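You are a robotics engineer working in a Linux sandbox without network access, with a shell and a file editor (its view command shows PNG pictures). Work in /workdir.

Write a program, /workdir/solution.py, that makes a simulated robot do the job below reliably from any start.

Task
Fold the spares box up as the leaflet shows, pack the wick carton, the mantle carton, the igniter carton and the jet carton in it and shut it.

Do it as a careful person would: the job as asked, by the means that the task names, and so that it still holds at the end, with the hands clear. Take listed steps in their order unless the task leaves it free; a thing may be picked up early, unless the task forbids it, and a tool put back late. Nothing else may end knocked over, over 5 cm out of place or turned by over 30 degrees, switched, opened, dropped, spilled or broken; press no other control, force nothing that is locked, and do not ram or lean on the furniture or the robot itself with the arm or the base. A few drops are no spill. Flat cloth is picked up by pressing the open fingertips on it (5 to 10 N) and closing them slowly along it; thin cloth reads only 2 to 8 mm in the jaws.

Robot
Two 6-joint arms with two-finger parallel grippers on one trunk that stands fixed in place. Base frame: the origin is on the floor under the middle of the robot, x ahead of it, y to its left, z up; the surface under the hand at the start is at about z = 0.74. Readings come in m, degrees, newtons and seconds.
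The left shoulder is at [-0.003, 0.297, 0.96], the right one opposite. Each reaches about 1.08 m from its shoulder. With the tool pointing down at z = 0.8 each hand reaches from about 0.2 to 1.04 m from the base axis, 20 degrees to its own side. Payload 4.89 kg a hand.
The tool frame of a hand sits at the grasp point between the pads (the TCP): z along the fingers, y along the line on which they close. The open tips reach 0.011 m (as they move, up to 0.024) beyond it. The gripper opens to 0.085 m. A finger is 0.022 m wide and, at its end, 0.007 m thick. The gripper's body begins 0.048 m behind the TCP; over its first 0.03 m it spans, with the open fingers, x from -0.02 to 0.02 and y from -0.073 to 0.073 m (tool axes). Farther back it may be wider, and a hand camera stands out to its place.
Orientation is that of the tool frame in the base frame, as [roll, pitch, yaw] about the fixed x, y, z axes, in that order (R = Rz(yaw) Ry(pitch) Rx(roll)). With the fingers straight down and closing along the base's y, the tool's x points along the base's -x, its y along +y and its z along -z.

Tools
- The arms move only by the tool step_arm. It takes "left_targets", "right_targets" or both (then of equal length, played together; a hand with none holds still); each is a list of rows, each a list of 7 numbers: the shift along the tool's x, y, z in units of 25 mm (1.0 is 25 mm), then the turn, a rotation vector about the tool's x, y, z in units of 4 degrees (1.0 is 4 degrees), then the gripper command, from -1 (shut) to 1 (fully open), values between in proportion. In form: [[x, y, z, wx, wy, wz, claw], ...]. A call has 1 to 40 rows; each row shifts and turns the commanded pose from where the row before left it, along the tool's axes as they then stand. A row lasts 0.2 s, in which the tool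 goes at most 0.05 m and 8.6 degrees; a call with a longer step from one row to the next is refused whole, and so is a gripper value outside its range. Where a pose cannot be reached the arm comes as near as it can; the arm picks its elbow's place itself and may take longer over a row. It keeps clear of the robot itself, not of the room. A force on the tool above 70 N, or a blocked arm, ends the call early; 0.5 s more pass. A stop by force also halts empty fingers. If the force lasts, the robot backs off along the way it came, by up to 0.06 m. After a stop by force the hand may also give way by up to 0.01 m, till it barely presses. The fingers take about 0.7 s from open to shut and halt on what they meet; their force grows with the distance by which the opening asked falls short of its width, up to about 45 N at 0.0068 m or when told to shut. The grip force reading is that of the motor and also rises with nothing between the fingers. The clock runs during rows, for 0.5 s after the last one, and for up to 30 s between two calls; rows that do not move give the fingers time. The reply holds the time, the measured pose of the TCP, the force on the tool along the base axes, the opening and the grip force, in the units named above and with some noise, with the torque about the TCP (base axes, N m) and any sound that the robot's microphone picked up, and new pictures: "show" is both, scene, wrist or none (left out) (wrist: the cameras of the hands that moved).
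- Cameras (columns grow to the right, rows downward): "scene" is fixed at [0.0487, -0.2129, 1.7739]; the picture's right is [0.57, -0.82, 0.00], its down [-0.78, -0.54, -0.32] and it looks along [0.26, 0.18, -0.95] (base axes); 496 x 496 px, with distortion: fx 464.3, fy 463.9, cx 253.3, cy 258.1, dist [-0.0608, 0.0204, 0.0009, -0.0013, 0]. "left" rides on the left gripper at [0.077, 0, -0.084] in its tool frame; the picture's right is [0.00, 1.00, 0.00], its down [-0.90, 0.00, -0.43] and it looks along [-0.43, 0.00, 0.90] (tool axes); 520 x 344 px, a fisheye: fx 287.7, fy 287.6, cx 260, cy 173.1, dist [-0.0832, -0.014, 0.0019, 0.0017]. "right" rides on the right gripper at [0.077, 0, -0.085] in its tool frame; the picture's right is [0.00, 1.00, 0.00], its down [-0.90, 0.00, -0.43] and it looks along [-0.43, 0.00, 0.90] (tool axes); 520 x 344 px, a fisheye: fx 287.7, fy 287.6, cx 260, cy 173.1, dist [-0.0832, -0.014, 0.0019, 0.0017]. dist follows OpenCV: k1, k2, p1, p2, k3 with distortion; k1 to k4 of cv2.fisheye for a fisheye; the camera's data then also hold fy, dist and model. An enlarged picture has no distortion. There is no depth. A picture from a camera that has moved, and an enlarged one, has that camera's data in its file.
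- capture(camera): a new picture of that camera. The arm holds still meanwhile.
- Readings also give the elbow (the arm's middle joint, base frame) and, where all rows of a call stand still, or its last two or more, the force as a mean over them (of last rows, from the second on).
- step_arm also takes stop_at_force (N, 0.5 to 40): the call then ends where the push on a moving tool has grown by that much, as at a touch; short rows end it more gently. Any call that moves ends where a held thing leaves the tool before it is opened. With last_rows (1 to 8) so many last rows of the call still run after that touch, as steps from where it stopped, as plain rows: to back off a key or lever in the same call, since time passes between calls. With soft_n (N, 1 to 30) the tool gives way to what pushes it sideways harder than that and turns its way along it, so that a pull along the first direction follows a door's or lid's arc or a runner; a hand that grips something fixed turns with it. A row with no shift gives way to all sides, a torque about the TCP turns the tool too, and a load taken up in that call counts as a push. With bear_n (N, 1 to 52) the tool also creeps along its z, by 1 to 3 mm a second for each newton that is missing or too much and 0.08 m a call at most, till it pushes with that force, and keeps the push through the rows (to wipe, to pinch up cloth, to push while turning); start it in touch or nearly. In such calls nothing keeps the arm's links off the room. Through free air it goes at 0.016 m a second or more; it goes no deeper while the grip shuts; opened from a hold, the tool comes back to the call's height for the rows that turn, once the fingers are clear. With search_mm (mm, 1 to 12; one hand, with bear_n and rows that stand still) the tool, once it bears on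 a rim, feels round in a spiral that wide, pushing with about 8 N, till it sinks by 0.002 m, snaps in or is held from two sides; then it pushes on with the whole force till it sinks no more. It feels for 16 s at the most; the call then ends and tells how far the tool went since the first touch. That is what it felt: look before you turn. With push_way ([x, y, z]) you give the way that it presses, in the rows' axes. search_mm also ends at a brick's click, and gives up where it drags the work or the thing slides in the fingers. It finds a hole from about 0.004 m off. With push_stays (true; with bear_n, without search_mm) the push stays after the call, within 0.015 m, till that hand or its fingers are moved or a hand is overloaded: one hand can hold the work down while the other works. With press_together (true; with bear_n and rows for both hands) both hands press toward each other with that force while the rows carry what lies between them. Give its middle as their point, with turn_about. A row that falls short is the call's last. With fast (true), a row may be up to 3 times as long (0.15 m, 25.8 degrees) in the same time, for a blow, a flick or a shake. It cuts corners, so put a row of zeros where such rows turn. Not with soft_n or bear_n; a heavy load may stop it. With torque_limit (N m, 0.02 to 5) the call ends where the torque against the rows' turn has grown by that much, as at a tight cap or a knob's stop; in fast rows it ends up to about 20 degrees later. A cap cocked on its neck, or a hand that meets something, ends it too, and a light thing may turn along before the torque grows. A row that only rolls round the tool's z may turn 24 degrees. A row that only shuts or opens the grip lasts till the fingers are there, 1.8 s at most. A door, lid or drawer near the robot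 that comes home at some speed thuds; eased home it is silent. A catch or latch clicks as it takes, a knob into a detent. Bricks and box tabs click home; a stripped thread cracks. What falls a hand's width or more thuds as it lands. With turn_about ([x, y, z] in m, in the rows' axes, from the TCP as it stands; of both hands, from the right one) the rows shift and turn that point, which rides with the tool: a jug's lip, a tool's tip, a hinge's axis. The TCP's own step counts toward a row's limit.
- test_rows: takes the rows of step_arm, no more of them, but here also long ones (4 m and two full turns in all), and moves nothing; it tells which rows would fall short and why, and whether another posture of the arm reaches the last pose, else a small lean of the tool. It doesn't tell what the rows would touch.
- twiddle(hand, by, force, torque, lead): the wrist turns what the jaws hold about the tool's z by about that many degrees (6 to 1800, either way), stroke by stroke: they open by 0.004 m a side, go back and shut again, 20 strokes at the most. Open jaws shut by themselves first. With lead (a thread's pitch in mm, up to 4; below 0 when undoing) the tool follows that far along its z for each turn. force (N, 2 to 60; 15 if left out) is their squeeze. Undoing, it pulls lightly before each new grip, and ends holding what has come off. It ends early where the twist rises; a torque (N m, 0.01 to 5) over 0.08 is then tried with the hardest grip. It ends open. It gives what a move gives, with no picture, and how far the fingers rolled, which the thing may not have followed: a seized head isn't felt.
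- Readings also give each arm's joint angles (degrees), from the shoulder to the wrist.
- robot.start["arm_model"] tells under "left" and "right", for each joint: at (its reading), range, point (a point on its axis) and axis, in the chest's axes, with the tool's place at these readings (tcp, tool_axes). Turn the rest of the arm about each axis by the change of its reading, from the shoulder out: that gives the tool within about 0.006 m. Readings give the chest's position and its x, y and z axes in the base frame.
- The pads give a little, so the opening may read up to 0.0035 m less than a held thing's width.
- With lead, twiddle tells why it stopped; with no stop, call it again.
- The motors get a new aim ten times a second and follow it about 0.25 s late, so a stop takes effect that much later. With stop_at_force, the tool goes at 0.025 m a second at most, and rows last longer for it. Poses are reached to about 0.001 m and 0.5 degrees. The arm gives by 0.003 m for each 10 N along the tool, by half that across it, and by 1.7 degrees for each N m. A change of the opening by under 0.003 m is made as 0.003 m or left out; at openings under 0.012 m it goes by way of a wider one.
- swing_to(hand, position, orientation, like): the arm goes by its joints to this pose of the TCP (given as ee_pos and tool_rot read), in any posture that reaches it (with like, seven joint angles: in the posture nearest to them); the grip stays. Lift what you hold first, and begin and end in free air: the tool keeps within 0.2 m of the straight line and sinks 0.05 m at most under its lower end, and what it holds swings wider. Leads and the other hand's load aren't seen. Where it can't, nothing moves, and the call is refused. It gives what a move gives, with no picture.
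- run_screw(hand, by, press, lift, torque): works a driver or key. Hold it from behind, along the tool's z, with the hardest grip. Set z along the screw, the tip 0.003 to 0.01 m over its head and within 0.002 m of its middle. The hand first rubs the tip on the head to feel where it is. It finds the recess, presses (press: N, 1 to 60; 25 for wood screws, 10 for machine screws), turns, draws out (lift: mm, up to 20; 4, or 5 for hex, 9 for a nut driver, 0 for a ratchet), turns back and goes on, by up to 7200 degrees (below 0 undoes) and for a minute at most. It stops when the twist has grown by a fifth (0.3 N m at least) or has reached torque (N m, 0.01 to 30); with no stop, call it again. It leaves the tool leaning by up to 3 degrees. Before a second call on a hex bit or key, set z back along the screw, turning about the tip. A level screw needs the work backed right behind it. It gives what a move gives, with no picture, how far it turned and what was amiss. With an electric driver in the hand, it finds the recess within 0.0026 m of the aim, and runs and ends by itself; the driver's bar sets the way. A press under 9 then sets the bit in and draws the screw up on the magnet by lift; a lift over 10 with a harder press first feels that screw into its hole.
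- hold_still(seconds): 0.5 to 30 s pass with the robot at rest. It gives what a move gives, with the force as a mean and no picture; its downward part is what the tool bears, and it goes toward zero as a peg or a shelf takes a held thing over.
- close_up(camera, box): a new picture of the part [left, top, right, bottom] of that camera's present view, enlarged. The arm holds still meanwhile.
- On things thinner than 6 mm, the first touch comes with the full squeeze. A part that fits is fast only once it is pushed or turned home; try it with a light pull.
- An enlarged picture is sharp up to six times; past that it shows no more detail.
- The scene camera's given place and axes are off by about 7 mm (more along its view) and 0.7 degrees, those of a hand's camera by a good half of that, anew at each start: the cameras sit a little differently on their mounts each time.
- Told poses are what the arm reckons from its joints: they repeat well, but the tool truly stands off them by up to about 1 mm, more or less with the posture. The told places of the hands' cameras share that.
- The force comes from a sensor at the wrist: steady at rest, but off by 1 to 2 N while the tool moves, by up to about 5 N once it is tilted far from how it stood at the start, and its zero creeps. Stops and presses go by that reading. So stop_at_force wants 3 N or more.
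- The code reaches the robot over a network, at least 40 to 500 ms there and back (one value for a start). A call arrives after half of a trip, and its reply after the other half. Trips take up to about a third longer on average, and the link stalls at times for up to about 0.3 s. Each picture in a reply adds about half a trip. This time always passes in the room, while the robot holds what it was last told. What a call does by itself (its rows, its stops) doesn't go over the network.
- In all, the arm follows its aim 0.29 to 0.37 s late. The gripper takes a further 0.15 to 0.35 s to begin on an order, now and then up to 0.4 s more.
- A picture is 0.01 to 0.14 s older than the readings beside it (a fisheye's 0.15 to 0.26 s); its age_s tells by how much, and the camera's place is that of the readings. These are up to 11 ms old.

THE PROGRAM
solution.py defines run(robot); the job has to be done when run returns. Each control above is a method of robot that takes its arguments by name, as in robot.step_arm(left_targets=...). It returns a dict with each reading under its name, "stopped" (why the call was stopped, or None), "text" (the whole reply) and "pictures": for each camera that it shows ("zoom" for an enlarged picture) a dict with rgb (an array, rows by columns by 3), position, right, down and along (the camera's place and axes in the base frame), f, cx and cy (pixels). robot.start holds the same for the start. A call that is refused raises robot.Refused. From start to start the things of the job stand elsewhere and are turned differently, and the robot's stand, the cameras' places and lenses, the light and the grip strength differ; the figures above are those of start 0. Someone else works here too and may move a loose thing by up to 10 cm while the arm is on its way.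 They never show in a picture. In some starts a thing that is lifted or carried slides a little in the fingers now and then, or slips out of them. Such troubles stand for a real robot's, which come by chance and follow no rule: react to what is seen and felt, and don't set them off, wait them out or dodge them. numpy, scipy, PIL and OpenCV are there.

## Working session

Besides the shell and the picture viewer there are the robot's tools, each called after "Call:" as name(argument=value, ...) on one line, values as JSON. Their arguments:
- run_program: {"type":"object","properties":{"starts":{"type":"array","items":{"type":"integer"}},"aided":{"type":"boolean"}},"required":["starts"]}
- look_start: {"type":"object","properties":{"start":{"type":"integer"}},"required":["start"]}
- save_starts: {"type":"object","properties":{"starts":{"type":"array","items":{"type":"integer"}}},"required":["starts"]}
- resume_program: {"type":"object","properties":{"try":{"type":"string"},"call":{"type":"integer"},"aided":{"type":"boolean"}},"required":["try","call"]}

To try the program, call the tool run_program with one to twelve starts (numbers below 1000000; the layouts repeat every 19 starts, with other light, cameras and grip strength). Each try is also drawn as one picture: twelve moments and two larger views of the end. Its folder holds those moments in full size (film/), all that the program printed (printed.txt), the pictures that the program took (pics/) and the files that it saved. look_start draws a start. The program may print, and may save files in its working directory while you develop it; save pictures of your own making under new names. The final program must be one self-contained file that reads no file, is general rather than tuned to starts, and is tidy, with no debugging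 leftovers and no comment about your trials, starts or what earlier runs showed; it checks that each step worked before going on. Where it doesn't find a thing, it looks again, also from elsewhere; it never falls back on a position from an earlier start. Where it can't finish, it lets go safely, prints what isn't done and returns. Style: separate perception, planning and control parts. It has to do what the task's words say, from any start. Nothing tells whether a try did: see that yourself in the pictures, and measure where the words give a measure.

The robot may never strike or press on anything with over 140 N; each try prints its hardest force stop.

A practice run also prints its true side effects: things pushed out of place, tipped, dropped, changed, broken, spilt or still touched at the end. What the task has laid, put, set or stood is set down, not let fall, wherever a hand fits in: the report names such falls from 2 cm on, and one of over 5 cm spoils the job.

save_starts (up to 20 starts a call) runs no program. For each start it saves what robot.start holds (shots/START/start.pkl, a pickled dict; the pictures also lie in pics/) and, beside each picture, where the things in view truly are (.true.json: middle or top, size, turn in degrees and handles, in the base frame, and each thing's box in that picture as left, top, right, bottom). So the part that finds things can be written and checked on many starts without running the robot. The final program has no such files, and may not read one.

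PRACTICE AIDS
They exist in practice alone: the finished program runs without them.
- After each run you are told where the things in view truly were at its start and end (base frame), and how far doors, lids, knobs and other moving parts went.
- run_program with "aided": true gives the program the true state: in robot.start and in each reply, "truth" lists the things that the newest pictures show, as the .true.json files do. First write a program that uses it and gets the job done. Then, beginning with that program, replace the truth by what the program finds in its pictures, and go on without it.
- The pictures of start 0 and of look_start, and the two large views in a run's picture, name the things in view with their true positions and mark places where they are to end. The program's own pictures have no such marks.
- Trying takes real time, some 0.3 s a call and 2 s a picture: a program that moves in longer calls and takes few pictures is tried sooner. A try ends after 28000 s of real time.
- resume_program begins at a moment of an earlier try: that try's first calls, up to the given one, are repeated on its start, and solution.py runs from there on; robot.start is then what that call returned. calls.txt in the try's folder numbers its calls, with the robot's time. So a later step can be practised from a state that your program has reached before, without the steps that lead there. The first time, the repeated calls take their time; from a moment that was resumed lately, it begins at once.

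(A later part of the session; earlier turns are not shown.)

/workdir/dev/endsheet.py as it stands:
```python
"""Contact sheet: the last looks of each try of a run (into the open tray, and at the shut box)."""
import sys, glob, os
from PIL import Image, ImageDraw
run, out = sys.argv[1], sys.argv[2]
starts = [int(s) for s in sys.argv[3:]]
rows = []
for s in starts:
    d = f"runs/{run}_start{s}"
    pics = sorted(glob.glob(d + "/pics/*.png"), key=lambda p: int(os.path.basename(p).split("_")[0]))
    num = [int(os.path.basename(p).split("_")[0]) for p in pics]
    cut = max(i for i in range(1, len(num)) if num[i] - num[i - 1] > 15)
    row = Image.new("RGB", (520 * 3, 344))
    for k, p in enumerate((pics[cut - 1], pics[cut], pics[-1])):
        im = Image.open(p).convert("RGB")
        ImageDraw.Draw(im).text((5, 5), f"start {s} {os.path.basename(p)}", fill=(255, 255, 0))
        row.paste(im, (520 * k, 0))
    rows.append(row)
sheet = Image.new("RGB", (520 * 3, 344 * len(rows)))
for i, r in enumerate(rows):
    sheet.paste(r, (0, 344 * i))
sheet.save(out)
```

View /workdir/out/miss049.png

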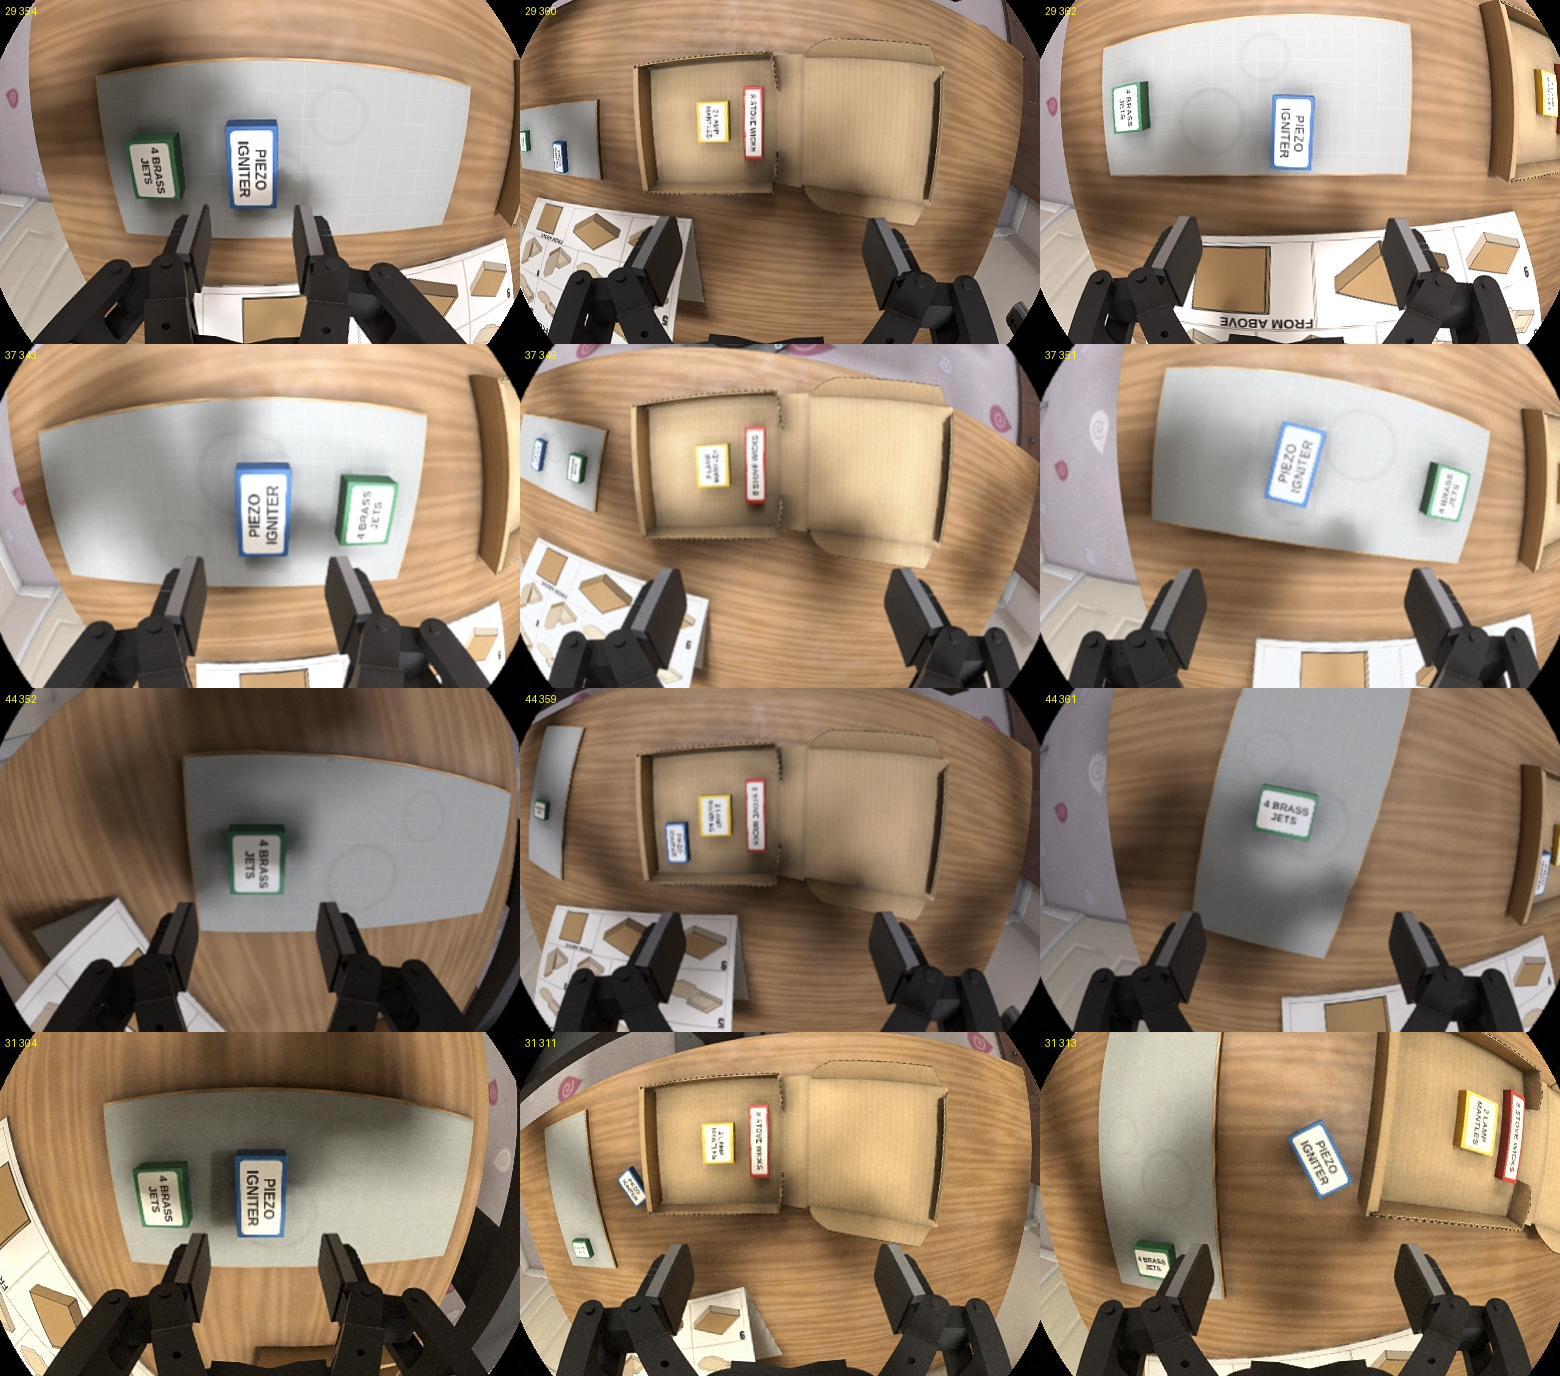

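Call:
run_program(starts=[40,43,45,47,49,53,55,1234,20871,377412,650003,918273])

```text
start 40: the program ran to its end; ended at 897 s after 317 calls; force stops 0; side effects: none; picture: runs/050_start40/film.png
truly, at the start (base frame, m): spares box middle [0.402, 0.132, 0.741], turned -20.0 degrees; wick carton middle [0.544, -0.187, 0.759], turned -82.0 degrees; spares box inside top [0.403, 0.134, 0.743], turned -20.0 degrees; mantle carton middle [0.478, -0.197, 0.759], turned -82.0 degrees; igniter carton middle [0.407, -0.207, 0.759], turned -82.0 degrees; jet carton middle [0.339, -0.217, 0.759], turned -82.0 degrees; spares box right side middle [0.507, 0.094, 0.741], turned to 0.0 degrees (shut 90.0, open 0.0); spares box right back ear middle [0.547, 0.203, 0.741], turned to 0.0 degrees (shut 90.0, open 0.0); spares box back wall middle [0.442, 0.242, 0.741], turned to -0.0 degrees (shut 90.0, open 0.0); spares box right front ear middle [0.467, -0.018, 0.741], turned to 0.0 degrees (shut 90.0, open 0.0); spares box right lid wing middle [0.578, 0.314, 0.741], turned to 0.0 degrees (shut 90.0, open 0.0); spares box front wall middle [0.362, 0.022, 0.741], turned to -0.0 degrees (shut 90.0, open 0.0); spares box leaflet middle [0.743, -0.184, 0.873], turned -87.0 degrees; spares box lid middle [0.481, 0.347, 0.741], turned to 0.0 degrees (shut 90.0, open 0.0); spares box wall top middle [0.354, 0.0, 0.741], turned to 0.0 degrees (shut 90.0, open 0.0); spares box left side middle [0.297, 0.17, 0.741], turned to 0.0 degrees (shut 90.0, open 0.0)
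truly, at the end (base frame, m): spares box middle [0.39, 0.135, 0.741], turned -5.0 degrees; spares box inside top [0.39, 0.137, 0.743], turned -5.0 degrees; igniter carton middle [0.42, 0.084, 0.751], turned -5.0 degrees; jet carton middle [0.343, 0.093, 0.751], turned -6.0 degrees; spares board middle [0.44, -0.202, 0.745], turned -82.0 degrees; spares box leaflet middle [0.743, -0.184, 0.873], turned -87.0 degrees; spares box back wall middle [0.399, 0.231, 0.762], turned to 90.6 degrees (shut 90.0, open 0.0)
truly, parts that move: spares box right side turns from 90 (shut) to 0 (open) degrees: 0 at the start, 0 to 158.8 on the way, 89.2 at the end; spares box right back ear turns from 90 (shut) to 0 (open) degrees: 0 at the start, -72.9 to 141.7 on the way, 89.9 at the end; spares box back wall turns from 90 (shut) to 0 (open) degrees: -0 at the start, -0 to 90.6 on the way, 90.6 at the end; spares box right front ear turns from 90 (shut) to 0 (open) degrees: 0 at the start, -72.9 to 140.1 on the way, 89.5 at the end; spares box right lid wing turns from 90 (shut) to 0 (open) degrees: 0 at the start, 0 to 98.5 on the way, 87.2 at the end; spares box front wall turns from 90 (shut) to 0 (open) degrees: -0 at the start, -0 to 90.9 on the way, 89.3 at the end; spares box lid turns from 90 (shut) to 0 (open) degrees: 0 at the start, -1.8 to 91.7 on the way, 91.7 at the end; spares box wall top turns from 90 (shut) to 0 (open) degrees: 0 at the start, 0 to 97.8 on the way, 89.7 at the end
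The box is folded, packed and shut.

start 43: the program ran to its end; ended at 1019 s after 357 calls; force stops 0; side effects: none; picture: runs/050_start43/film.png
truly, at the start (base frame, m): spares box middle [0.385, 0.24, 0.741], turned 20.0 degrees; wick carton middle [0.343, -0.141, 0.759], turned 66.0 degrees; spares box inside top [0.385, 0.242, 0.743], turned 20.0 degrees; mantle carton middle [0.405, -0.168, 0.759], turned 66.0 degrees; igniter carton middle [0.471, -0.197, 0.759], turned 66.0 degrees; jet carton middle [0.533, -0.224, 0.759], turned 66.0 degrees; spares box leaflet middle [0.774, 0.022, 0.873], turned -84.0 degrees; spares box right front ear middle [0.531, 0.167, 0.741], turned to 0.0 degrees (shut 90.0, open 0.0); spares box right side middle [0.49, 0.279, 0.741], turned to 0.0 degrees (shut 90.0, open 0.0); spares box wall top middle [0.434, 0.108, 0.741], turned to 0.0 degrees (shut 90.0, open 0.0); spares box front wall middle [0.425, 0.13, 0.741], turned to -0.0 degrees (shut 90.0, open 0.0); spares box inner wall middle [0.442, 0.086, 0.741], turned to 0.0 degrees (shut 90.0, open 0.0); spares board middle [0.439, -0.183, 0.745], turned 66.0 degrees; spares box right back ear middle [0.45, 0.388, 0.741], turned to 0.0 degrees (shut 90.0, open 0.0)
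truly, at the end (base frame, m): spares box middle [0.491, 0.21, 0.741], turned 11.0 degrees; wick carton middle [0.476, 0.277, 0.751], turned 11.0 degrees; spares box inside top [0.49, 0.211, 0.743], turned 11.0 degrees; spares box right back ear middle [0.54, 0.314, 0.762], turned to 89.9 degrees (shut 90.0, open 0.0); spares box back wall middle [0.472, 0.304, 0.762], turned to 90.5 degrees (shut 90.0, open 0.0); spares box left back ear middle [0.405, 0.288, 0.762], turned to 89.9 degrees (shut 90.0, open 0.0); spares board middle [0.439, -0.183, 0.745], turned 66.0 degrees; spares box lid middle [0.49, 0.214, 0.778], turned to 91.7 degrees (shut 90.0, open 0.0); spares box right lid wing middle [0.576, 0.229, 0.763], turned to 87.2 degrees (shut 90.0, open 0.0); spares box right side middle [0.581, 0.227, 0.762], turned to 89.2 degrees (shut 90.0, open 0.0); spares box left lid wing middle [0.404, 0.195, 0.763], turned to 87.2 degrees (shut 90.0, open 0.0); spares box left side middle [0.401, 0.192, 0.762], turned to 89.2 degrees (shut 90.0, open 0.0)
truly, parts that move: spares box right front ear turns from 90 (shut) to 0 (open) degrees: 0 at the start, -75.4 to 143.6 on the way, 89.5 at the end; spares box right side turns from 90 (shut) to 0 (open) degrees: 0 at the start, 0 to 159.5 on the way, 89.2 at the end; spares box wall top turns from 90 (shut) to 0 (open) degrees: 0 at the start, 0 to 97.6 on the way, 91.6 at the end; spares box front wall turns from 90 (shut) to 0 (open) degrees: -0 at the start, -0 to 90.8 on the way, 89.3 at the end; spares box inner wall turns from 90 (shut) to 0 (open) degrees: 0 at the start, 0 to 108.3 on the way, 87.4 at the end; spares box right back ear turns from 90 (shut) to 0 (open) degrees: 0 at the start, -75.3 to 139.7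 on the way, 89.9 at the end; spares box right lid wing turns from 90 (shut) to 0 (open) degrees: 0 at the start, 0 to 93.9 on the way, 87.2 at the end; spares box lid turns from 90 (shut) to 0 (open) degrees: -0 at the start, -1.7 to 91.7 on the way, 91.7 at the end
The box is folded, packed and shut.

start 45: the program ran to its end; ended at 983 s after 343 calls; force stops 0; side effects: none; picture: runs/050_start45/film.png
truly, at the start (base frame, m): spares box middle [0.522, 0.207, 0.741], turned 17.0 degrees; wick carton middle [0.575, -0.333, 0.759], turned 180.0 degrees; spares box inside top [0.521, 0.209, 0.743], turned 17.0 degrees; mantle carton middle [0.575, -0.266, 0.759], turned 180.0 degrees; igniter carton middle [0.576, -0.194, 0.759], turned 180.0 degrees; jet carton middle [0.576, -0.126, 0.759], turned 180.0 degrees; spares box right side middle [0.629, 0.239, 0.741], turned to 0.0 degrees (shut 90.0, open 0.0); spares box right back ear middle [0.595, 0.351, 0.741], turned to 0.0 degrees (shut 90.0, open 0.0); spares box right front ear middle [0.663, 0.126, 0.741], turned to 0.0 degrees (shut 90.0, open 0.0); spares box back wall middle [0.488, 0.319, 0.741], turned to -0.0 degrees (shut 90.0, open 0.0); spares box right lid wing middle [0.553, 0.458, 0.741], turned to 0.0 degrees (shut 90.0, open 0.0); spares box front wall middle [0.556, 0.095, 0.741], turned to -0.0 degrees (shut 90.0, open 0.0); spares board middle [0.575, -0.228, 0.745], turned 180.0 degrees; spares box wall top middle [0.563, 0.072, 0.741], turned to 0.0 degrees (shut 90.0, open 0.0); spares box inner wall middle [0.569, 0.05, 0.741], turned to 0.0 degrees (shut 90.0, open 0.0); spares box lid middle [0.455, 0.426, 0.741], turned to 0.0 degrees (shut 90.0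, open 0.0)
truly, at the end (base frame, m): spares box middle [0.53, 0.198, 0.741], turned 12.0 degrees; wick carton middle [0.516, 0.264, 0.751], turned -167.0 degrees; spares box inside top [0.529, 0.199, 0.743], turned 12.0 degrees; spares box right back ear middle [0.577, 0.304, 0.762], turned to 89.9 degrees (shut 90.0, open 0.0); spares box back wall middle [0.509, 0.292, 0.762], turned to 90.5 degrees (shut 90.0, open 0.0); spares board middle [0.575, -0.228, 0.745], turned 180.0 degrees; spares box left back ear middle [0.442, 0.274, 0.762], turned to 89.9 degrees (shut 90.0, open 0.0); spares box lid middle [0.529, 0.202, 0.778], turned to 91.7 degrees (shut 90.0, open 0.0); spares box right lid wing middle [0.615, 0.219, 0.763], turned to 87.2 degrees (shut 90.0, open 0.0); spares box right side middle [0.619, 0.218, 0.762], turned to 89.2 degrees (shut 90.0, open 0.0); spares box left lid wing middle [0.443, 0.181, 0.763], turned to 87.2 degrees (shut 90.0, open 0.0); spares box left side middle [0.44, 0.178, 0.762], turned to 89.2 degrees (shut 90.0, open 0.0)
truly, parts that move: spares box right side turns from 90 (shut) to 0 (open) degrees: 0 at the start, 0 to 158.8 on the way, 89.2 at the end; spares box right back ear turns from 90 (shut) to 0 (open) degrees: 0 at the start, -73.2 to 136.4 on the way, 89.9 at the end; spares box right front ear turns from 90 (shut) to 0 (open) degrees: 0 at the start, -73.2 to 143.1 on the way, 89.5 at the end; spares box back wall turns from 90 (shut) to 0 (open) degrees: -0 at the start, -0.7 to 90.5 on the way, 90.5 at the end; spares box right lid wing turns from 90 (shut) to 0 (open) degrees: 0 at the start, 0 to 97.3 on the way, 87.2 at the end; spares box front wall turns from 90 (shut) to 0 (open) degrees: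 -0 at the start, -0 to 90.8 on the way, 89.3 at the end; spares box wall top turns from 90 (shut) to 0 (open) degrees: 0 at the start, 0 to 97.8 on the way, 89.2 at the end; spares box inner wall turns from 90 (shut) to 0 (open) degrees: 0 at the start, 0 to 108.6 on the way, 89.8 at the end
Trouble with 'pack the jet carton': the jet carton has moved
The box is folded, packed and shut.

start 47: the program ran to its end; ended at 1031 s after 362 calls; force stops 0; side effects: none; picture: runs/050_start47/film.png
truly, at the start (base frame, m): spares box middle [0.436, 0.252, 0.741], turned -31.0 degrees; wick carton middle [0.404, -0.269, 0.759], turned -175.0 degrees; spares box inside top [0.437, 0.254, 0.743], turned -31.0 degrees; mantle carton middle [0.398, -0.202, 0.759], turned -175.0 degrees; igniter carton middle [0.391, -0.13, 0.759], turned -175.0 degrees; jet carton middle [0.385, -0.063, 0.759], turned -175.0 degrees; spares box leaflet middle [0.744, 0.13, 0.873], turned -88.0 degrees; spares box right back ear middle [0.592, 0.293, 0.741], turned to 0.0 degrees (shut 90.0, open 0.0); spares box right side middle [0.532, 0.194, 0.741], turned to 0.0 degrees (shut 90.0, open 0.0); spares box right lid wing middle [0.644, 0.397, 0.741], turned to 0.0 degrees (shut 90.0, open 0.0); spares box right front ear middle [0.47, 0.093, 0.741], turned to 0.0 degrees (shut 90.0, open 0.0); spares box back wall middle [0.497, 0.352, 0.741], turned to -0.0 degrees (shut 90.0, open 0.0); spares board middle [0.394, -0.164, 0.745], turned -175.0 degrees; spares box lid middle [0.555, 0.448, 0.741], turned to 0.0 degrees (shut 90.0, open 0.0); spares box front wall middle [0.375, 0.152, 0.741], turned to -0.0 degrees (shut 90.0, open 0.0); spares box wall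 top middle [0.363, 0.132, 0.741], turned to 0.0 degrees (shut 90.0, open 0.0)
truly, at the end (base frame, m): spares box middle [0.464, 0.198, 0.741], turned 9.0 degrees; wick carton middle [0.454, 0.265, 0.751], turned -172.0 degrees; spares box inside top [0.464, 0.2, 0.743], turned 9.0 degrees; mantle carton middle [0.462, 0.209, 0.751], turned -171.0 degrees; igniter carton middle [0.508, 0.156, 0.751], turned 9.0 degrees; jet carton middle [0.429, 0.147, 0.751], turned -171.0 degrees; spares box right back ear middle [0.518, 0.301, 0.762], turned to 89.8 degrees (shut 90.0, open 0.0); spares box back wall middle [0.45, 0.294, 0.762], turned to 90.5 degrees (shut 90.0, open 0.0); spares box left back ear middle [0.382, 0.28, 0.762], turned to 89.8 degrees (shut 90.0, open 0.0); spares box lid middle [0.463, 0.203, 0.778], turned to 91.8 degrees (shut 90.0, open 0.0); spares box right lid wing middle [0.551, 0.214, 0.763], turned to 87.2 degrees (shut 90.0, open 0.0); spares board middle [0.394, -0.164, 0.745], turned -175.0 degrees; spares box right side middle [0.555, 0.212, 0.762], turned to 89.2 degrees (shut 90.0, open 0.0)
truly, parts that move: spares box right back ear turns from 90 (shut) to 0 (open) degrees: 0 at the start, -71.3 to 138.4 on the way, 89.8 at the end; spares box right side turns from 90 (shut) to 0 (open) degrees: 0 at the start, 0 to 158.3 on the way, 89.2 at the end; spares box right lid wing turns from 90 (shut) to 0 (open) degrees: 0 at the start, 0 to 100.6 on the way, 87.2 at the end; spares box right front ear turns from 90 (shut) to 0 (open) degrees: 0 at the start, -71.4 to 142.1 on the way, 89.5 at the end; spares box back wall turns from 90 (shut) to 0 (open) degrees: -0 at the start, -0.4 to 90.5 on the way, 90.5 at the end;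 spares box lid turns from 90 (shut) to 0 (open) degrees: 0 at the start, -1.7 to 91.8 on the way, 91.8 at the end; spares box front wall turns from 90 (shut) to 0 (open) degrees: -0 at the start, -0 to 91 on the way, 89.3 at the end; spares box wall top turns from 90 (shut) to 0 (open) degrees: 0 at the start, 0 to 98 on the way, 90.8 at the end
Trouble with 'pack the igniter carton': the igniter carton was not caught between the fingers
The box is folded, packed and shut.

start 49: the program ran to its end; ended at 1129 s after 368 calls; force stops 0; side effects: none; picture: runs/050_start49/film.png
truly, at the start (base frame, m): spares box middle [0.368, 0.261, 0.741], turned 16.0 degrees; wick carton middle [0.383, -0.035, 0.759], turned -2.0 degrees; spares box inside top [0.368, 0.262, 0.743], turned 16.0 degrees; mantle carton middle [0.38, -0.102, 0.759], turned -2.0 degrees; igniter carton middle [0.378, -0.174, 0.759], turned -2.0 degrees; jet carton middle [0.376, -0.242, 0.759], turned -2.0 degrees; spares box right front ear middle [0.508, 0.177, 0.741], turned to 0.0 degrees (shut 90.0, open 0.0); spares box right side middle [0.476, 0.291, 0.741], turned to 0.0 degrees (shut 90.0, open 0.0); spares box leaflet middle [0.656, 0.062, 0.873], turned -93.0 degrees; spares box front wall middle [0.4, 0.148, 0.741], turned to -0.0 degrees (shut 90.0, open 0.0); spares box wall top middle [0.407, 0.125, 0.741], turned to 0.0 degrees (shut 90.0, open 0.0); spares box inner wall middle [0.413, 0.103, 0.741], turned to 0.0 degrees (shut 90.0, open 0.0); spares box right back ear middle [0.443, 0.403, 0.741], turned to 0.0 degrees (shut 90.0, open 0.0); spares box back wall middle [0.336, 0.373, 0.741], turned to -0.0 degrees (shut 90.0, open 0.0);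 spares box left front ear middle [0.293, 0.116, 0.741], turned to 0.0 degrees (shut 90.0, open 0.0); spares box left side middle [0.26, 0.23, 0.741], turned to 0.0 degrees (shut 90.0, open 0.0)
truly, at the end (base frame, m): spares box middle [0.413, 0.191, 0.741], turned 1.0 degrees; wick carton middle [0.412, 0.259, 0.751], turned 1.0 degrees; spares box inside top [0.413, 0.193, 0.743], turned 1.0 degrees; jet carton middle [0.374, 0.145, 0.751], turned 1.0 degrees; spares box right back ear middle [0.48, 0.285, 0.762], turned to 89.9 degrees (shut 90.0, open 0.0); spares box back wall middle [0.412, 0.288, 0.762], turned to 90.5 degrees (shut 90.0, open 0.0); spares box left back ear middle [0.343, 0.283, 0.762], turned to 89.9 degrees (shut 90.0, open 0.0); spares box right lid wing middle [0.501, 0.195, 0.763], turned to 87.2 degrees (shut 90.0, open 0.0); spares box lid middle [0.413, 0.196, 0.778], turned to 91.7 degrees (shut 90.0, open 0.0); spares box right side middle [0.505, 0.193, 0.762], turned to 89.3 degrees (shut 90.0, open 0.0); spares board middle [0.379, -0.14, 0.745], turned -2.0 degrees
truly, parts that move: spares box right front ear turns from 90 (shut) to 0 (open) degrees: 0 at the start, -75.7 to 138.2 on the way, 89.5 at the end; spares box right side turns from 90 (shut) to 0 (open) degrees: 0 at the start, 0 to 159.6 on the way, 89.3 at the end; spares box front wall turns from 90 (shut) to 0 (open) degrees: -0 at the start, -0 to 91.4 on the way, 89.3 at the end; spares box wall top turns from 90 (shut) to 0 (open) degrees: 0 at the start, 0 to 97.7 on the way, 91.2 at the end; spares box inner wall turns from 90 (shut) to 0 (open) degrees: 0 at the start, 0 to 109.9 on the way, 87.8 at the end; spares box right back ear turns from 90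 (shut) to 0 (open) degrees: 0 at the start, -75.6 to 141.3 on the way, 89.9 at the end; spares box back wall turns from 90 (shut) to 0 (open) degrees: -0 at the start, -0.4 to 90.5 on the way, 90.5 at the end; spares box left front ear turns from 90 (shut) to 0 (open) degrees: 0 at the start, -77.7 to 140.5 on the way, 89.5 at the end
Trouble with 'pack the wick carton': stopped in row 6 (right hand): the held thing left the tool; the commanded pose is now the measured one
The box is folded, packed and shut.

start 53: the program ran to its end; ended at 940 s after 338 calls; force stops 0; side effects: none; picture: runs/050_start53/film.png
truly, at the start (base frame, m): spares box middle [0.425, 0.214, 0.741], turned -20.0 degrees; wick carton middle [0.484, -0.293, 0.759], turned -147.0 degrees; spares box inside top [0.425, 0.215, 0.743], turned -20.0 degrees; mantle carton middle [0.447, -0.237, 0.759], turned -147.0 degrees; igniter carton middle [0.408, -0.176, 0.759], turned -147.0 degrees; jet carton middle [0.371, -0.119, 0.759], turned -147.0 degrees; spares box leaflet middle [0.723, -0.005, 0.873], turned -98.0 degrees; spares box right front ear middle [0.49, 0.065, 0.741], turned to 0.0 degrees (shut 90.0, open 0.0); spares box right side middle [0.53, 0.176, 0.741], turned to 0.0 degrees (shut 90.0, open 0.0); spares box front wall middle [0.385, 0.104, 0.741], turned to -0.0 degrees (shut 90.0, open 0.0); spares box wall top middle [0.377, 0.081, 0.741], turned to 0.0 degrees (shut 90.0, open 0.0); spares box inner wall middle [0.37, 0.06, 0.741], turned to 0.0 degrees (shut 90.0, open 0.0); spares box right back ear middle [0.569, 0.286, 0.741], turned to 0.0 degrees (shut 90.0, open 0.0); spares box back wall middle [0.464, 0.324, 0.741], turned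 to -0.0 degrees (shut 90.0, open 0.0); spares board middle [0.427, -0.205, 0.745], turned -147.0 degrees; spares box left front ear middle [0.28, 0.14, 0.741], turned to 0.0 degrees (shut 90.0, open 0.0)
truly, at the end (base frame, m): spares box middle [0.431, 0.2, 0.741], turned 3.0 degrees; wick carton middle [0.427, 0.269, 0.751], turned -177.0 degrees; spares box inside top [0.431, 0.201, 0.743], turned 3.0 degrees; mantle carton middle [0.429, 0.212, 0.751], turned -177.0 degrees; igniter carton middle [0.47, 0.154, 0.751], turned -176.0 degrees; jet carton middle [0.393, 0.153, 0.751], turned -177.0 degrees; spares box back wall middle [0.425, 0.296, 0.762], turned to 90.5 degrees (shut 90.0, open 0.0); spares board middle [0.427, -0.205, 0.745], turned -147.0 degrees; spares box left back ear middle [0.357, 0.289, 0.762], turned to 89.9 degrees (shut 90.0, open 0.0); spares box right lid wing middle [0.519, 0.207, 0.763], turned to 87.2 degrees (shut 90.0, open 0.0); spares box lid middle [0.431, 0.204, 0.778], turned to 91.7 degrees (shut 90.0, open 0.0); spares box right side middle [0.523, 0.205, 0.762], turned to 89.2 degrees (shut 90.0, open 0.0)
truly, parts that move: spares box right front ear turns from 90 (shut) to 0 (open) degrees: 0 at the start, -72 to 144.2 on the way, 89.5 at the end; spares box right side turns from 90 (shut) to 0 (open) degrees: 0 at the start, 0 to 158.5 on the way, 89.2 at the end; spares box front wall turns from 90 (shut) to 0 (open) degrees: -0 at the start, -0 to 90.9 on the way, 89.3 at the end; spares box wall top turns from 90 (shut) to 0 (open) degrees: 0 at the start, 0 to 97.7 on the way, 88.4 at the end; spares box inner wall turns from 90 (shut) to 0 (open) degrees: 0 at the start, 0 to 109 on the way, 90.6 at the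 end; spares box right back ear turns from 90 (shut) to 0 (open) degrees: 0 at the start, -71.9 to 137.8 on the way, 89.9 at the end; spares box back wall turns from 90 (shut) to 0 (open) degrees: -0 at the start, -0.5 to 90.5 on the way, 90.5 at the end; spares box left front ear turns from 90 (shut) to 0 (open) degrees: 0 at the start, -73.9 to 142.5 on the way, 89.5 at the end
The box is folded, packed and shut.

start 55: the program ran to its end; ended at 925 s after 340 calls; force stops 0; side effects: none; picture: runs/050_start55/film.png
truly, at the start (base frame, m): spares box middle [0.426, 0.137, 0.741], turned 31.0 degrees; wick carton middle [0.456, -0.367, 0.759], turned -151.0 degrees; spares box inside top [0.426, 0.138, 0.743], turned 31.0 degrees; mantle carton middle [0.424, -0.309, 0.759], turned -151.0 degrees; igniter carton middle [0.389, -0.246, 0.759], turned -151.0 degrees; jet carton middle [0.356, -0.186, 0.759], turned -151.0 degrees; spares box right front ear middle [0.583, 0.092, 0.741], turned to 0.0 degrees (shut 90.0, open 0.0); spares box wall top middle [0.498, 0.016, 0.741], turned to 0.0 degrees (shut 90.0, open 0.0); spares box front wall middle [0.486, 0.036, 0.741], turned to -0.0 degrees (shut 90.0, open 0.0); spares box inner wall middle [0.51, -0.004, 0.741], turned to 0.0 degrees (shut 90.0, open 0.0); spares box leaflet middle [0.756, -0.079, 0.873], turned -107.0 degrees; spares box right side middle [0.523, 0.194, 0.741], turned to 0.0 degrees (shut 90.0, open 0.0); spares board middle [0.405, -0.276, 0.745], turned -151.0 degrees; spares box left front ear middle [0.39, -0.022, 0.741], turned to 0.0 degrees (shut 90.0, open 0.0); spares box left side middle [0.33, 0.08, 0.741], turned to 0.0 degrees (shut 90.0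, open 0.0); spares box right back ear middle [0.464, 0.294, 0.741], turned to 0.0 degrees (shut 90.0, open 0.0)
truly, at the end (base frame, m): spares box middle [0.495, 0.136, 0.741], turned 4.0 degrees; wick carton middle [0.493, 0.203, 0.751], turned -176.0 degrees; spares box inside top [0.495, 0.137, 0.743], turned 4.0 degrees; spares board middle [0.405, -0.276, 0.745], turned -151.0 degrees; spares box right back ear middle [0.557, 0.233, 0.762], turned to 89.9 degrees (shut 90.0, open 0.0); spares box back wall middle [0.488, 0.232, 0.762], turned to 90.5 degrees (shut 90.0, open 0.0); spares box left back ear middle [0.42, 0.224, 0.762], turned to 89.9 degrees (shut 90.0, open 0.0)
truly, parts that move: spares box right front ear turns from 90 (shut) to 0 (open) degrees: 0 at the start, -75.8 to 139.4 on the way, 89.5 at the end; spares box wall top turns from 90 (shut) to 0 (open) degrees: 0 at the start, 0 to 97.7 on the way, 92 at the end; spares box front wall turns from 90 (shut) to 0 (open) degrees: -0 at the start, -0 to 90.9 on the way, 89.3 at the end; spares box inner wall turns from 90 (shut) to 0 (open) degrees: 0 at the start, 0 to 108.7 on the way, 87 at the end; spares box right side turns from 90 (shut) to 0 (open) degrees: 0 at the start, 0 to 159.4 on the way, 89.2 at the end; spares box left front ear turns from 90 (shut) to 0 (open) degrees: 0 at the start, -76.9 to 142.4 on the way, 89.5 at the end; spares box left side turns from 90 (shut) to 0 (open) degrees: 0 at the start, 0 to 160 on the way, 89.2 at the end; spares box right back ear turns from 90 (shut) to 0 (open) degrees: 0 at the start, -75.8 to 139.9 on the way, 89.9 at the end
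The box is folded, packed and shut.

start 1234: the program ran to its end; ended at 940 s after 349 calls; force stops 0; side effects: none; picture: runs/050_start1234/film.png
truly, at the start (base frame, m): spares box middle [0.532, 0.25, 0.741], turned -17.0 degrees; wick carton middle [0.498, -0.282, 0.759], turned 171.0 degrees; spares box inside top [0.533, 0.252, 0.743], turned -17.0 degrees; mantle carton middle [0.508, -0.215, 0.759], turned 171.0 degrees; igniter carton middle [0.519, -0.144, 0.759], turned 171.0 degrees; jet carton middle [0.529, -0.077, 0.759], turned 171.0 degrees; spares board middle [0.514, -0.178, 0.745], turned 171.0 degrees; spares box front wall middle [0.498, 0.138, 0.741], turned to -0.0 degrees (shut 90.0, open 0.0); spares box wall top middle [0.491, 0.116, 0.741], turned to 0.0 degrees (shut 90.0, open 0.0); spares box inner wall middle [0.484, 0.094, 0.741], turned to 0.0 degrees (shut 90.0, open 0.0); spares box right side middle [0.639, 0.217, 0.741], turned to 0.0 degrees (shut 90.0, open 0.0); spares box right front ear middle [0.604, 0.104, 0.741], turned to 0.0 degrees (shut 90.0, open 0.0); spares box left side middle [0.426, 0.284, 0.741], turned to 0.0 degrees (shut 90.0, open 0.0); spares box left front ear middle [0.391, 0.17, 0.741], turned to 0.0 degrees (shut 90.0, open 0.0); spares box leaflet middle [0.804, -0.04, 0.873], turned -93.0 degrees; spares box back wall middle [0.567, 0.362, 0.741], turned to -0.0 degrees (shut 90.0, open 0.0)
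truly, at the end (base frame, m): spares box middle [0.5, 0.165, 0.741], turned 9.0 degrees; spares box inside top [0.499, 0.166, 0.743], turned 9.0 degrees; spares box right back ear middle [0.553, 0.268, 0.762], turned to 89.9 degrees (shut 90.0, open 0.0); spares box back wall middle [0.484, 0.26, 0.762], turned to 90.5 degrees (shut 90.0, open 0.0); spares board middle [0.514, -0.178, 0.745], turned 171.0 degrees; spares box left back ear middle [0.417, 0.246, 0.762], turned to 89.9 degrees (shut 90.0, open 0.0); spares box lid middle [0.499, 0.169, 0.778], turned to 91.7 degrees (shut 90.0, open 0.0); spares box right lid wing middle [0.586, 0.181, 0.763], turned to 87.2 degrees (shut 90.0, open 0.0); spares box right side middle [0.59, 0.179, 0.762], turned to 89.2 degrees (shut 90.0, open 0.0)
truly, parts that move: spares box front wall turns from 90 (shut) to 0 (open) degrees: -0 at the start, -0 to 90.9 on the way, 89.3 at the end; spares box wall top turns from 90 (shut) to 0 (open) degrees: 0 at the start, 0 to 97.6 on the way, 89 at the end; spares box inner wall turns from 90 (shut) to 0 (open) degrees: 0 at the start, 0 to 108.6 on the way, 90 at the end; spares box right side turns from 90 (shut) to 0 (open) degrees: 0 at the start, 0 to 159.1 on the way, 89.2 at the end; spares box right front ear turns from 90 (shut) to 0 (open) degrees: 0 at the start, -74.1 to 142.7 on the way, 89.5 at the end; spares box left side turns from 90 (shut) to 0 (open) degrees: 0 at the start, 0 to 159.1 on the way, 89.2 at the end; spares box left front ear turns from 90 (shut) to 0 (open) degrees: 0 at the start, -73.9 to 143.1 on the way, 89.5 at the end; spares box back wall turns from 90 (shut) to 0 (open) degrees: -0 at the start, -0.2 to 90.5 on the way, 90.5 at the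 end
Trouble with 'pack the jet carton': the jet carton was not caught between the fingers
The box is folded, packed and shut.

start 20871: the program ran to its end; ended at 1015 s after 350 calls; force stops 0; side effects: none; picture: runs/050_start20871/film.png
truly, at the start (base frame, m): spares box middle [0.436, 0.252, 0.741], turned -31.0 degrees; wick carton middle [0.404, -0.269, 0.759], turned -175.0 degrees; spares box inside top [0.437, 0.254, 0.743], turned -31.0 degrees; mantle carton middle [0.398, -0.202, 0.759], turned -175.0 degrees; igniter carton middle [0.391, -0.13, 0.759], turned -175.0 degrees; jet carton middle [0.385, -0.063, 0.759], turned -175.0 degrees; spares box leaflet middle [0.744, 0.13, 0.873], turned -88.0 degrees; spares box right side middle [0.532, 0.194, 0.741], turned to 0.0 degrees (shut 90.0, open 0.0); spares box right back ear middle [0.592, 0.293, 0.741], turned to 0.0 degrees (shut 90.0, open 0.0); spares box right front ear middle [0.47, 0.093, 0.741], turned to 0.0 degrees (shut 90.0, open 0.0); spares box right lid wing middle [0.644, 0.397, 0.741], turned to 0.0 degrees (shut 90.0, open 0.0); spares box back wall middle [0.497, 0.352, 0.741], turned to -0.0 degrees (shut 90.0, open 0.0); spares board middle [0.394, -0.164, 0.745], turned -175.0 degrees; spares box front wall middle [0.375, 0.152, 0.741], turned to -0.0 degrees (shut 90.0, open 0.0); spares box lid middle [0.555, 0.448, 0.741], turned to 0.0 degrees (shut 90.0, open 0.0); spares box wall top middle [0.363, 0.132, 0.741], turned to 0.0 degrees (shut 90.0, open 0.0)
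truly, at the end (base frame, m): spares box middle [0.471, 0.199, 0.741], turned 8.0 degrees; wick carton middle [0.462, 0.267, 0.751], turned -173.0 degrees; spares box inside top [0.471, 0.201, 0.743], turned 8.0 degrees; spares box right back ear middle [0.527, 0.3, 0.762], turned to 90.0 degrees (shut 90.0, open 0.0); spares box back wall middle [0.459, 0.294, 0.762], turned to 90.6 degrees (shut 90.0, open 0.0); spares box left back ear middle [0.391, 0.282, 0.762], turned to 90.0 degrees (shut 90.0, open 0.0); spares box lid middle [0.471, 0.203, 0.778], turned to 91.7 degrees (shut 90.0, open 0.0); spares board middle [0.394, -0.164, 0.745], turned -175.0 degrees; spares box right lid wing middle [0.558, 0.213, 0.763], turned to 87.2 degrees (shut 90.0, open 0.0); spares box right side middle [0.562, 0.211, 0.762], turned to 89.2 degrees (shut 90.0, open 0.0)
truly, parts that move: spares box right side turns from 90 (shut) to 0 (open) degrees: 0 at the start, 0 to 158.5 on the way, 89.2 at the end; spares box right back ear turns from 90 (shut) to 0 (open) degrees: 0 at the start, -71.8 to 139.5 on the way, 90 at the end; spares box right front ear turns from 90 (shut) to 0 (open) degrees: 0 at the start, -71.9 to 140.4 on the way, 89.5 at the end; spares box right lid wing turns from 90 (shut) to 0 (open) degrees: 0 at the start, 0 to 100.8 on the way, 87.2 at the end; spares box back wall turns from 90 (shut) to 0 (open) degrees: -0 at the start, -0.1 to 90.6 on the way, 90.6 at the end; spares box front wall turns from 90 (shut) to 0 (open) degrees: -0 at the start, -0 to 91 on the way, 89.3 at the end; spares box lid turns from 90 (shut) to 0 (open) degrees: 0 at the start, -1.7 to 91.7 on the way, 91.7 at the end; spares box wall top turns from 90 (shut)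 to 0 (open) degrees: 0 at the start, 0 to 97.5 on the way, 90.5 at the end
The box is folded, packed and shut.

start 377412: the program ran to its end; ended at 1054 s after 334 calls; force stops 0; side effects: none; picture: runs/050_start377412/film.png
truly, at the start (base frame, m): spares box middle [0.425, 0.214, 0.741], turned -20.0 degrees; wick carton middle [0.484, -0.293, 0.759], turned -147.0 degrees; spares box inside top [0.425, 0.215, 0.743], turned -20.0 degrees; mantle carton middle [0.447, -0.237, 0.759], turned -147.0 degrees; igniter carton middle [0.408, -0.176, 0.759], turned -147.0 degrees; jet carton middle [0.371, -0.119, 0.759], turned -147.0 degrees; spares box right back ear middle [0.569, 0.286, 0.741], turned to 0.0 degrees (shut 90.0, open 0.0); spares box leaflet middle [0.723, -0.005, 0.873], turned -98.0 degrees; spares box right side middle [0.53, 0.176, 0.741], turned to 0.0 degrees (shut 90.0, open 0.0); spares box right lid wing middle [0.599, 0.398, 0.741], turned to 0.0 degrees (shut 90.0, open 0.0); spares box back wall middle [0.464, 0.324, 0.741], turned to -0.0 degrees (shut 90.0, open 0.0); spares board middle [0.427, -0.205, 0.745], turned -147.0 degrees; spares box right front ear middle [0.49, 0.065, 0.741], turned to 0.0 degrees (shut 90.0, open 0.0); spares box lid middle [0.501, 0.429, 0.741], turned to 0.0 degrees (shut 90.0, open 0.0); spares box front wall middle [0.385, 0.104, 0.741], turned to -0.0 degrees (shut 90.0, open 0.0); spares box wall top middle [0.377, 0.081, 0.741], turned to 0.0 degrees (shut 90.0, open 0.0)
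truly, at the end (base frame, m): spares box middle [0.432, 0.184, 0.741], turned 3.0 degrees; spares box inside top [0.432, 0.186, 0.743], turned 3.0 degrees; spares box right back ear middle [0.496, 0.281, 0.762], turned to 89.9 degrees (shut 90.0, open 0.0); spares box back wall middle [0.427, 0.281, 0.762], turned to 90.5 degrees (shut 90.0, open 0.0); spares board middle [0.427, -0.205, 0.745], turned -147.0 degrees; spares box left back ear middle [0.359, 0.275, 0.762], turned to 89.9 degrees (shut 90.0, open 0.0); spares box lid middle [0.432, 0.189, 0.778], turned to 91.7 degrees (shut 90.0, open 0.0); spares box right lid wing middle [0.519, 0.191, 0.763], turned to 87.2 degrees (shut 90.0, open 0.0); spares box right side middle [0.524, 0.189, 0.762], turned to 89.2 degrees (shut 90.0, open 0.0)
truly, parts that move: spares box right back ear turns from 90 (shut) to 0 (open) degrees: 0 at the start, -71.4 to 141.9 on the way, 89.9 at the end; spares box right side turns from 90 (shut) to 0 (open) degrees: 0 at the start, 0 to 158.3 on the way, 89.2 at the end; spares box right lid wing turns from 90 (shut) to 0 (open) degrees: 0 at the start, 0 to 98.4 on the way, 87.2 at the end; spares box back wall turns from 90 (shut) to 0 (open) degrees: -0 at the start, -0.3 to 90.5 on the way, 90.5 at the end; spares box right front ear turns from 90 (shut) to 0 (open) degrees: 0 at the start, -71.5 to 141.6 on the way, 89.5 at the end; spares box lid turns from 90 (shut) to 0 (open) degrees: 0 at the start, -1.7 to 91.7 on the way, 91.7 at the end; spares box front wall turns from 90 (shut) to 0 (open) degrees: -0 at the start, -0 to 90.7 on the way, 89.3 at the end; spares box wall top turns from 90 (shut) to 0 (open) degrees: 0 at the start, 0 to 97.4 on the way, 91.5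 at the end
The box is folded, packed and shut.

start 650003: the program ran to its end; ended at 940 s after 334 calls; force stops 0; side effects: none; picture: runs/050_start650003/film.png
truly, at the start (base frame, m): spares box middle [0.358, 0.11, 0.741], turned -11.0 degrees; wick carton middle [0.439, -0.381, 0.759], turned 179.0 degrees; spares box inside top [0.358, 0.112, 0.743], turned -11.0 degrees; mantle carton middle [0.44, -0.314, 0.759], turned 179.0 degrees; igniter carton middle [0.442, -0.242, 0.759], turned 179.0 degrees; jet carton middle [0.443, -0.174, 0.759], turned 179.0 degrees; spares box right side middle [0.468, 0.089, 0.741], turned to 0.0 degrees (shut 90.0, open 0.0); spares box right back ear middle [0.489, 0.204, 0.741], turned to 0.0 degrees (shut 90.0, open 0.0); spares box leaflet middle [0.696, -0.12, 0.873], turned -99.0 degrees; spares box right front ear middle [0.446, -0.027, 0.741], turned to 0.0 degrees (shut 90.0, open 0.0); spares box right lid wing middle [0.502, 0.319, 0.741], turned to 0.0 degrees (shut 90.0, open 0.0); spares box back wall middle [0.38, 0.225, 0.741], turned to -0.0 degrees (shut 90.0, open 0.0); spares board middle [0.441, -0.276, 0.745], turned 179.0 degrees; spares box front wall middle [0.337, -0.005, 0.741], turned to -0.0 degrees (shut 90.0, open 0.0); spares box lid middle [0.4, 0.335, 0.741], turned to 0.0 degrees (shut 90.0, open 0.0); spares box wall top middle [0.332, -0.028, 0.741], turned to 0.0 degrees (shut 90.0, open 0.0)
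truly, at the end (base frame, m): spares box middle [0.383, 0.113, 0.741], turned -6.0 degrees; spares box inside top [0.383, 0.115, 0.743], turned -6.0 degrees; spares board middle [0.441, -0.276, 0.745], turned 179.0 degrees; spares box right back ear middle [0.461, 0.199, 0.762], turned to 89.8 degrees (shut 90.0, open 0.0); spares box back wall middle [0.393, 0.209, 0.762], turned to 90.5 degrees (shut 90.0, open 0.0); spares box leaflet middle [0.696, -0.12, 0.873], turned -99.0 degrees
truly, parts that move: spares box right side turns from 90 (shut) to 0 (open) degrees: 0 at the start, 0 to 158.9 on the way, 89.2 at the end; spares box right back ear turns from 90 (shut) to 0 (open) degrees: 0 at the start, -73.1 to 139.1 on the way, 89.8 at the end; spares box right front ear turns from 90 (shut) to 0 (open) degrees: 0 at the start, -73.1 to 144 on the way, 89.5 at the end; spares box right lid wing turns from 90 (shut) to 0 (open) degrees: 0 at the start, 0 to 105.4 on the way, 87.2 at the end; spares box back wall turns from 90 (shut) to 0 (open) degrees: -0 at the start, -0.2 to 90.5 on the way, 90.5 at the end; spares box front wall turns from 90 (shut) to 0 (open) degrees: -0 at the start, -0 to 90.9 on the way, 89.3 at the end; spares box lid turns from 90 (shut) to 0 (open) degrees: 0 at the start, -1.7 to 91.8 on the way, 91.8 at the end; spares box wall top turns from 90 (shut) to 0 (open) degrees: 0 at the start, 0 to 97.6 on the way, 88.9 at the end
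Trouble with 'pack the mantle carton': the mantle carton was not caught between the fingers
The box is folded, packed and shut.

start 918273: the program ran to its end; ended at 1039 s after 362 calls; force stops 0; side effects: none; picture: runs/050_start918273/film.png
truly, at the start (base frame, m): spares box middle [0.477, 0.218, 0.741], turned 16.0 degrees; wick carton middle [0.46, -0.056, 0.759], turned -24.0 degrees; spares box inside top [0.477, 0.22, 0.743], turned 16.0 degrees; mantle carton middle [0.433, -0.118, 0.759], turned -24.0 degrees; igniter carton middle [0.404, -0.184, 0.759], turned -24.0 degrees; jet carton middle [0.377, -0.246, 0.759], turned -24.0 degrees; spares box right side middle [0.585, 0.248, 0.741], turned to 0.0 degrees (shut 90.0, open 0.0); spares box right back ear middle [0.553, 0.36, 0.741], turned to 0.0 degrees (shut 90.0, open 0.0); spares box back wall middle [0.446, 0.331, 0.741], turned to -0.0 degrees (shut 90.0, open 0.0); spares box leaflet middle [0.768, 0.007, 0.873], turned -75.0 degrees; spares box right front ear middle [0.616, 0.134, 0.741], turned to 0.0 degrees (shut 90.0, open 0.0); spares box right lid wing middle [0.514, 0.469, 0.741], turned to 0.0 degrees (shut 90.0, open 0.0); spares box front wall middle [0.508, 0.105, 0.741], turned to -0.0 degrees (shut 90.0, open 0.0); spares box lid middle [0.416, 0.439, 0.741], turned to 0.0 degrees (shut 90.0, open 0.0); spares box wall top middle [0.515, 0.083, 0.741], turned to 0.0 degrees (shut 90.0, open 0.0); spares box left side middle [0.369, 0.188, 0.741], turned to 0.0 degrees (shut 90.0, open 0.0)
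truly, at the end (base frame, m): spares box middle [0.467, 0.192, 0.741], turned 10.0 degrees; spares box inside top [0.466, 0.194, 0.743], turned 10.0 degrees; jet carton middle [0.434, 0.139, 0.751], turned 10.0 degrees; spares box right back ear middle [0.519, 0.296, 0.762], turned to 89.9 degrees (shut 90.0, open 0.0); spares box back wall middle [0.45, 0.287, 0.762], turned to 90.5 degrees (shut 90.0, open 0.0); spares box left back ear middle [0.383, 0.273, 0.762], turned to 89.9 degrees (shut 90.0, open 0.0); spares box right lid wing middle [0.553, 0.209, 0.763], turned to 87.2 degrees (shut 90.0, open 0.0); spares box lid middle [0.466, 0.197, 0.778], turned to 91.7 degrees (shut 90.0, open 0.0); spares board middle [0.418, -0.153, 0.745], turned -24.0 degrees; spares box right side middle [0.557, 0.208, 0.762], turned to 89.2 degrees (shut 90.0, open 0.0)
truly, parts that move: spares box right side turns from 90 (shut) to 0 (open) degrees: 0 at the start, 0 to 157.4 on the way, 89.2 at the end; spares box right back ear turns from 90 (shut) to 0 (open) degrees: 0 at the start, -68.5 to 138 on the way, 89.9 at the end; spares box back wall turns from 90 (shut) to 0 (open) degrees: -0 at the start, -0.3 to 90.5 on the way, 90.5 at the end; spares box right front ear turns from 90 (shut) to 0 (open) degrees: 0 at the start, -68.5 to 141.6 on the way, 89.5 at the end; spares box right lid wing turns from 90 (shut) to 0 (open) degrees: 0 at the start, 0 to 97.8 on the way, 87.2 at the end; spares box front wall turns from 90 (shut) to 0 (open) degrees: -0 at the start, -0 to 90.8 on the way, 89.3 at the end; spares box lid turns from 90 (shut) to 0 (open) degrees: 0 at the start, -1.6 to 91.7 on the way, 91.7 at the end; spares box wall top turns from 90 (shut)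 to 0 (open) degrees: 0 at the start, 0 to 97.8 on the way, 90.3 at the end
Trouble with 'fold the wings and the flap': the panel's edge slipped off the finger
The box is folded, packed and shut.
```

```bash
cd /workdir; python dev/endsheet.py 050 out/end050_a.png 40 43 45 47; python dev/endsheet.py 050 out/end050_b.png 49 53 55 1234; python dev/endsheet.py 050 out/end050_c.png 20871 377412 650003 918273; for s in 45 47 49 1234 650003 918273; do echo "== $s"; ls runs/050_start$s/pics | grep png | awk -F_ '$1>=230' | sed 's/.png//' | tr '\n' ' '; echo; done
```

```text
== 45
243_left 255_left 257_left 271_left 274_left 287_right 289_right 297_right 299_right 302_right 310_right 312_right 314_right 316_right 325_right 327_right 329_right 331_right 340_right 342_right 344_right 346_right 348_right 350_right 352_right 361_right 363_right 365_right 389_right 391_right 
== 47
236_right 248_left 261_left 274_left 287_left 289_left 302_right 304_right 312_right 314_right 316_right 325_right 327_right 329_right 331_right 340_right 342_right 344_right 346_right 352_right 354_right 356_right 358_right 367_right 369_right 371_right 373_right 382_right 384_right 386_right 410_right 412_right 
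== 49
234_right 246_right 257_left 270_left 283_left 296_left 298_left 311_right 313_right 322_right 324_right 326_right 332_right 334_right 336_right 345_right 347_right 349_right 351_right 359_right 361_right 364_right 366_right 374_right 376_right 378_right 380_right 389_right 391_right 393_right 417_right 419_right 
== 1234
236_left 249_left 262_left 276_left 289_right 291_right 299_right 302_right 304_right 314_right 316_right 318_right 321_right 329_right 331_right 333_right 335_right 344_right 346_right 348_right 350_right 356_right 358_right 361_right 369_right 371_right 373_right 398_right 400_right 
== 650003
231_left 244_left 258_left 271_right 273_right 282_right 284_right 286_right 295_right 297_right 299_right 301_right 307_right 310_right 312_right 314_right 322_right 324_right 326_right 328_right 337_right 339_right 341_right 343_right 352_right 354_right 356_right 380_right 382_right 
== 918273
234_right 246_left 258_left 260_left 262_left 275_left 288_left 300_left 313_right 315_right 324_right 326_right 328_right 337_right 339_right 341_right 343_right 351_right 353_right 356_right 358_right 366_right 368_right 370_right 372_right 381_right 383_right 385_right 409_right 411_right 
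```

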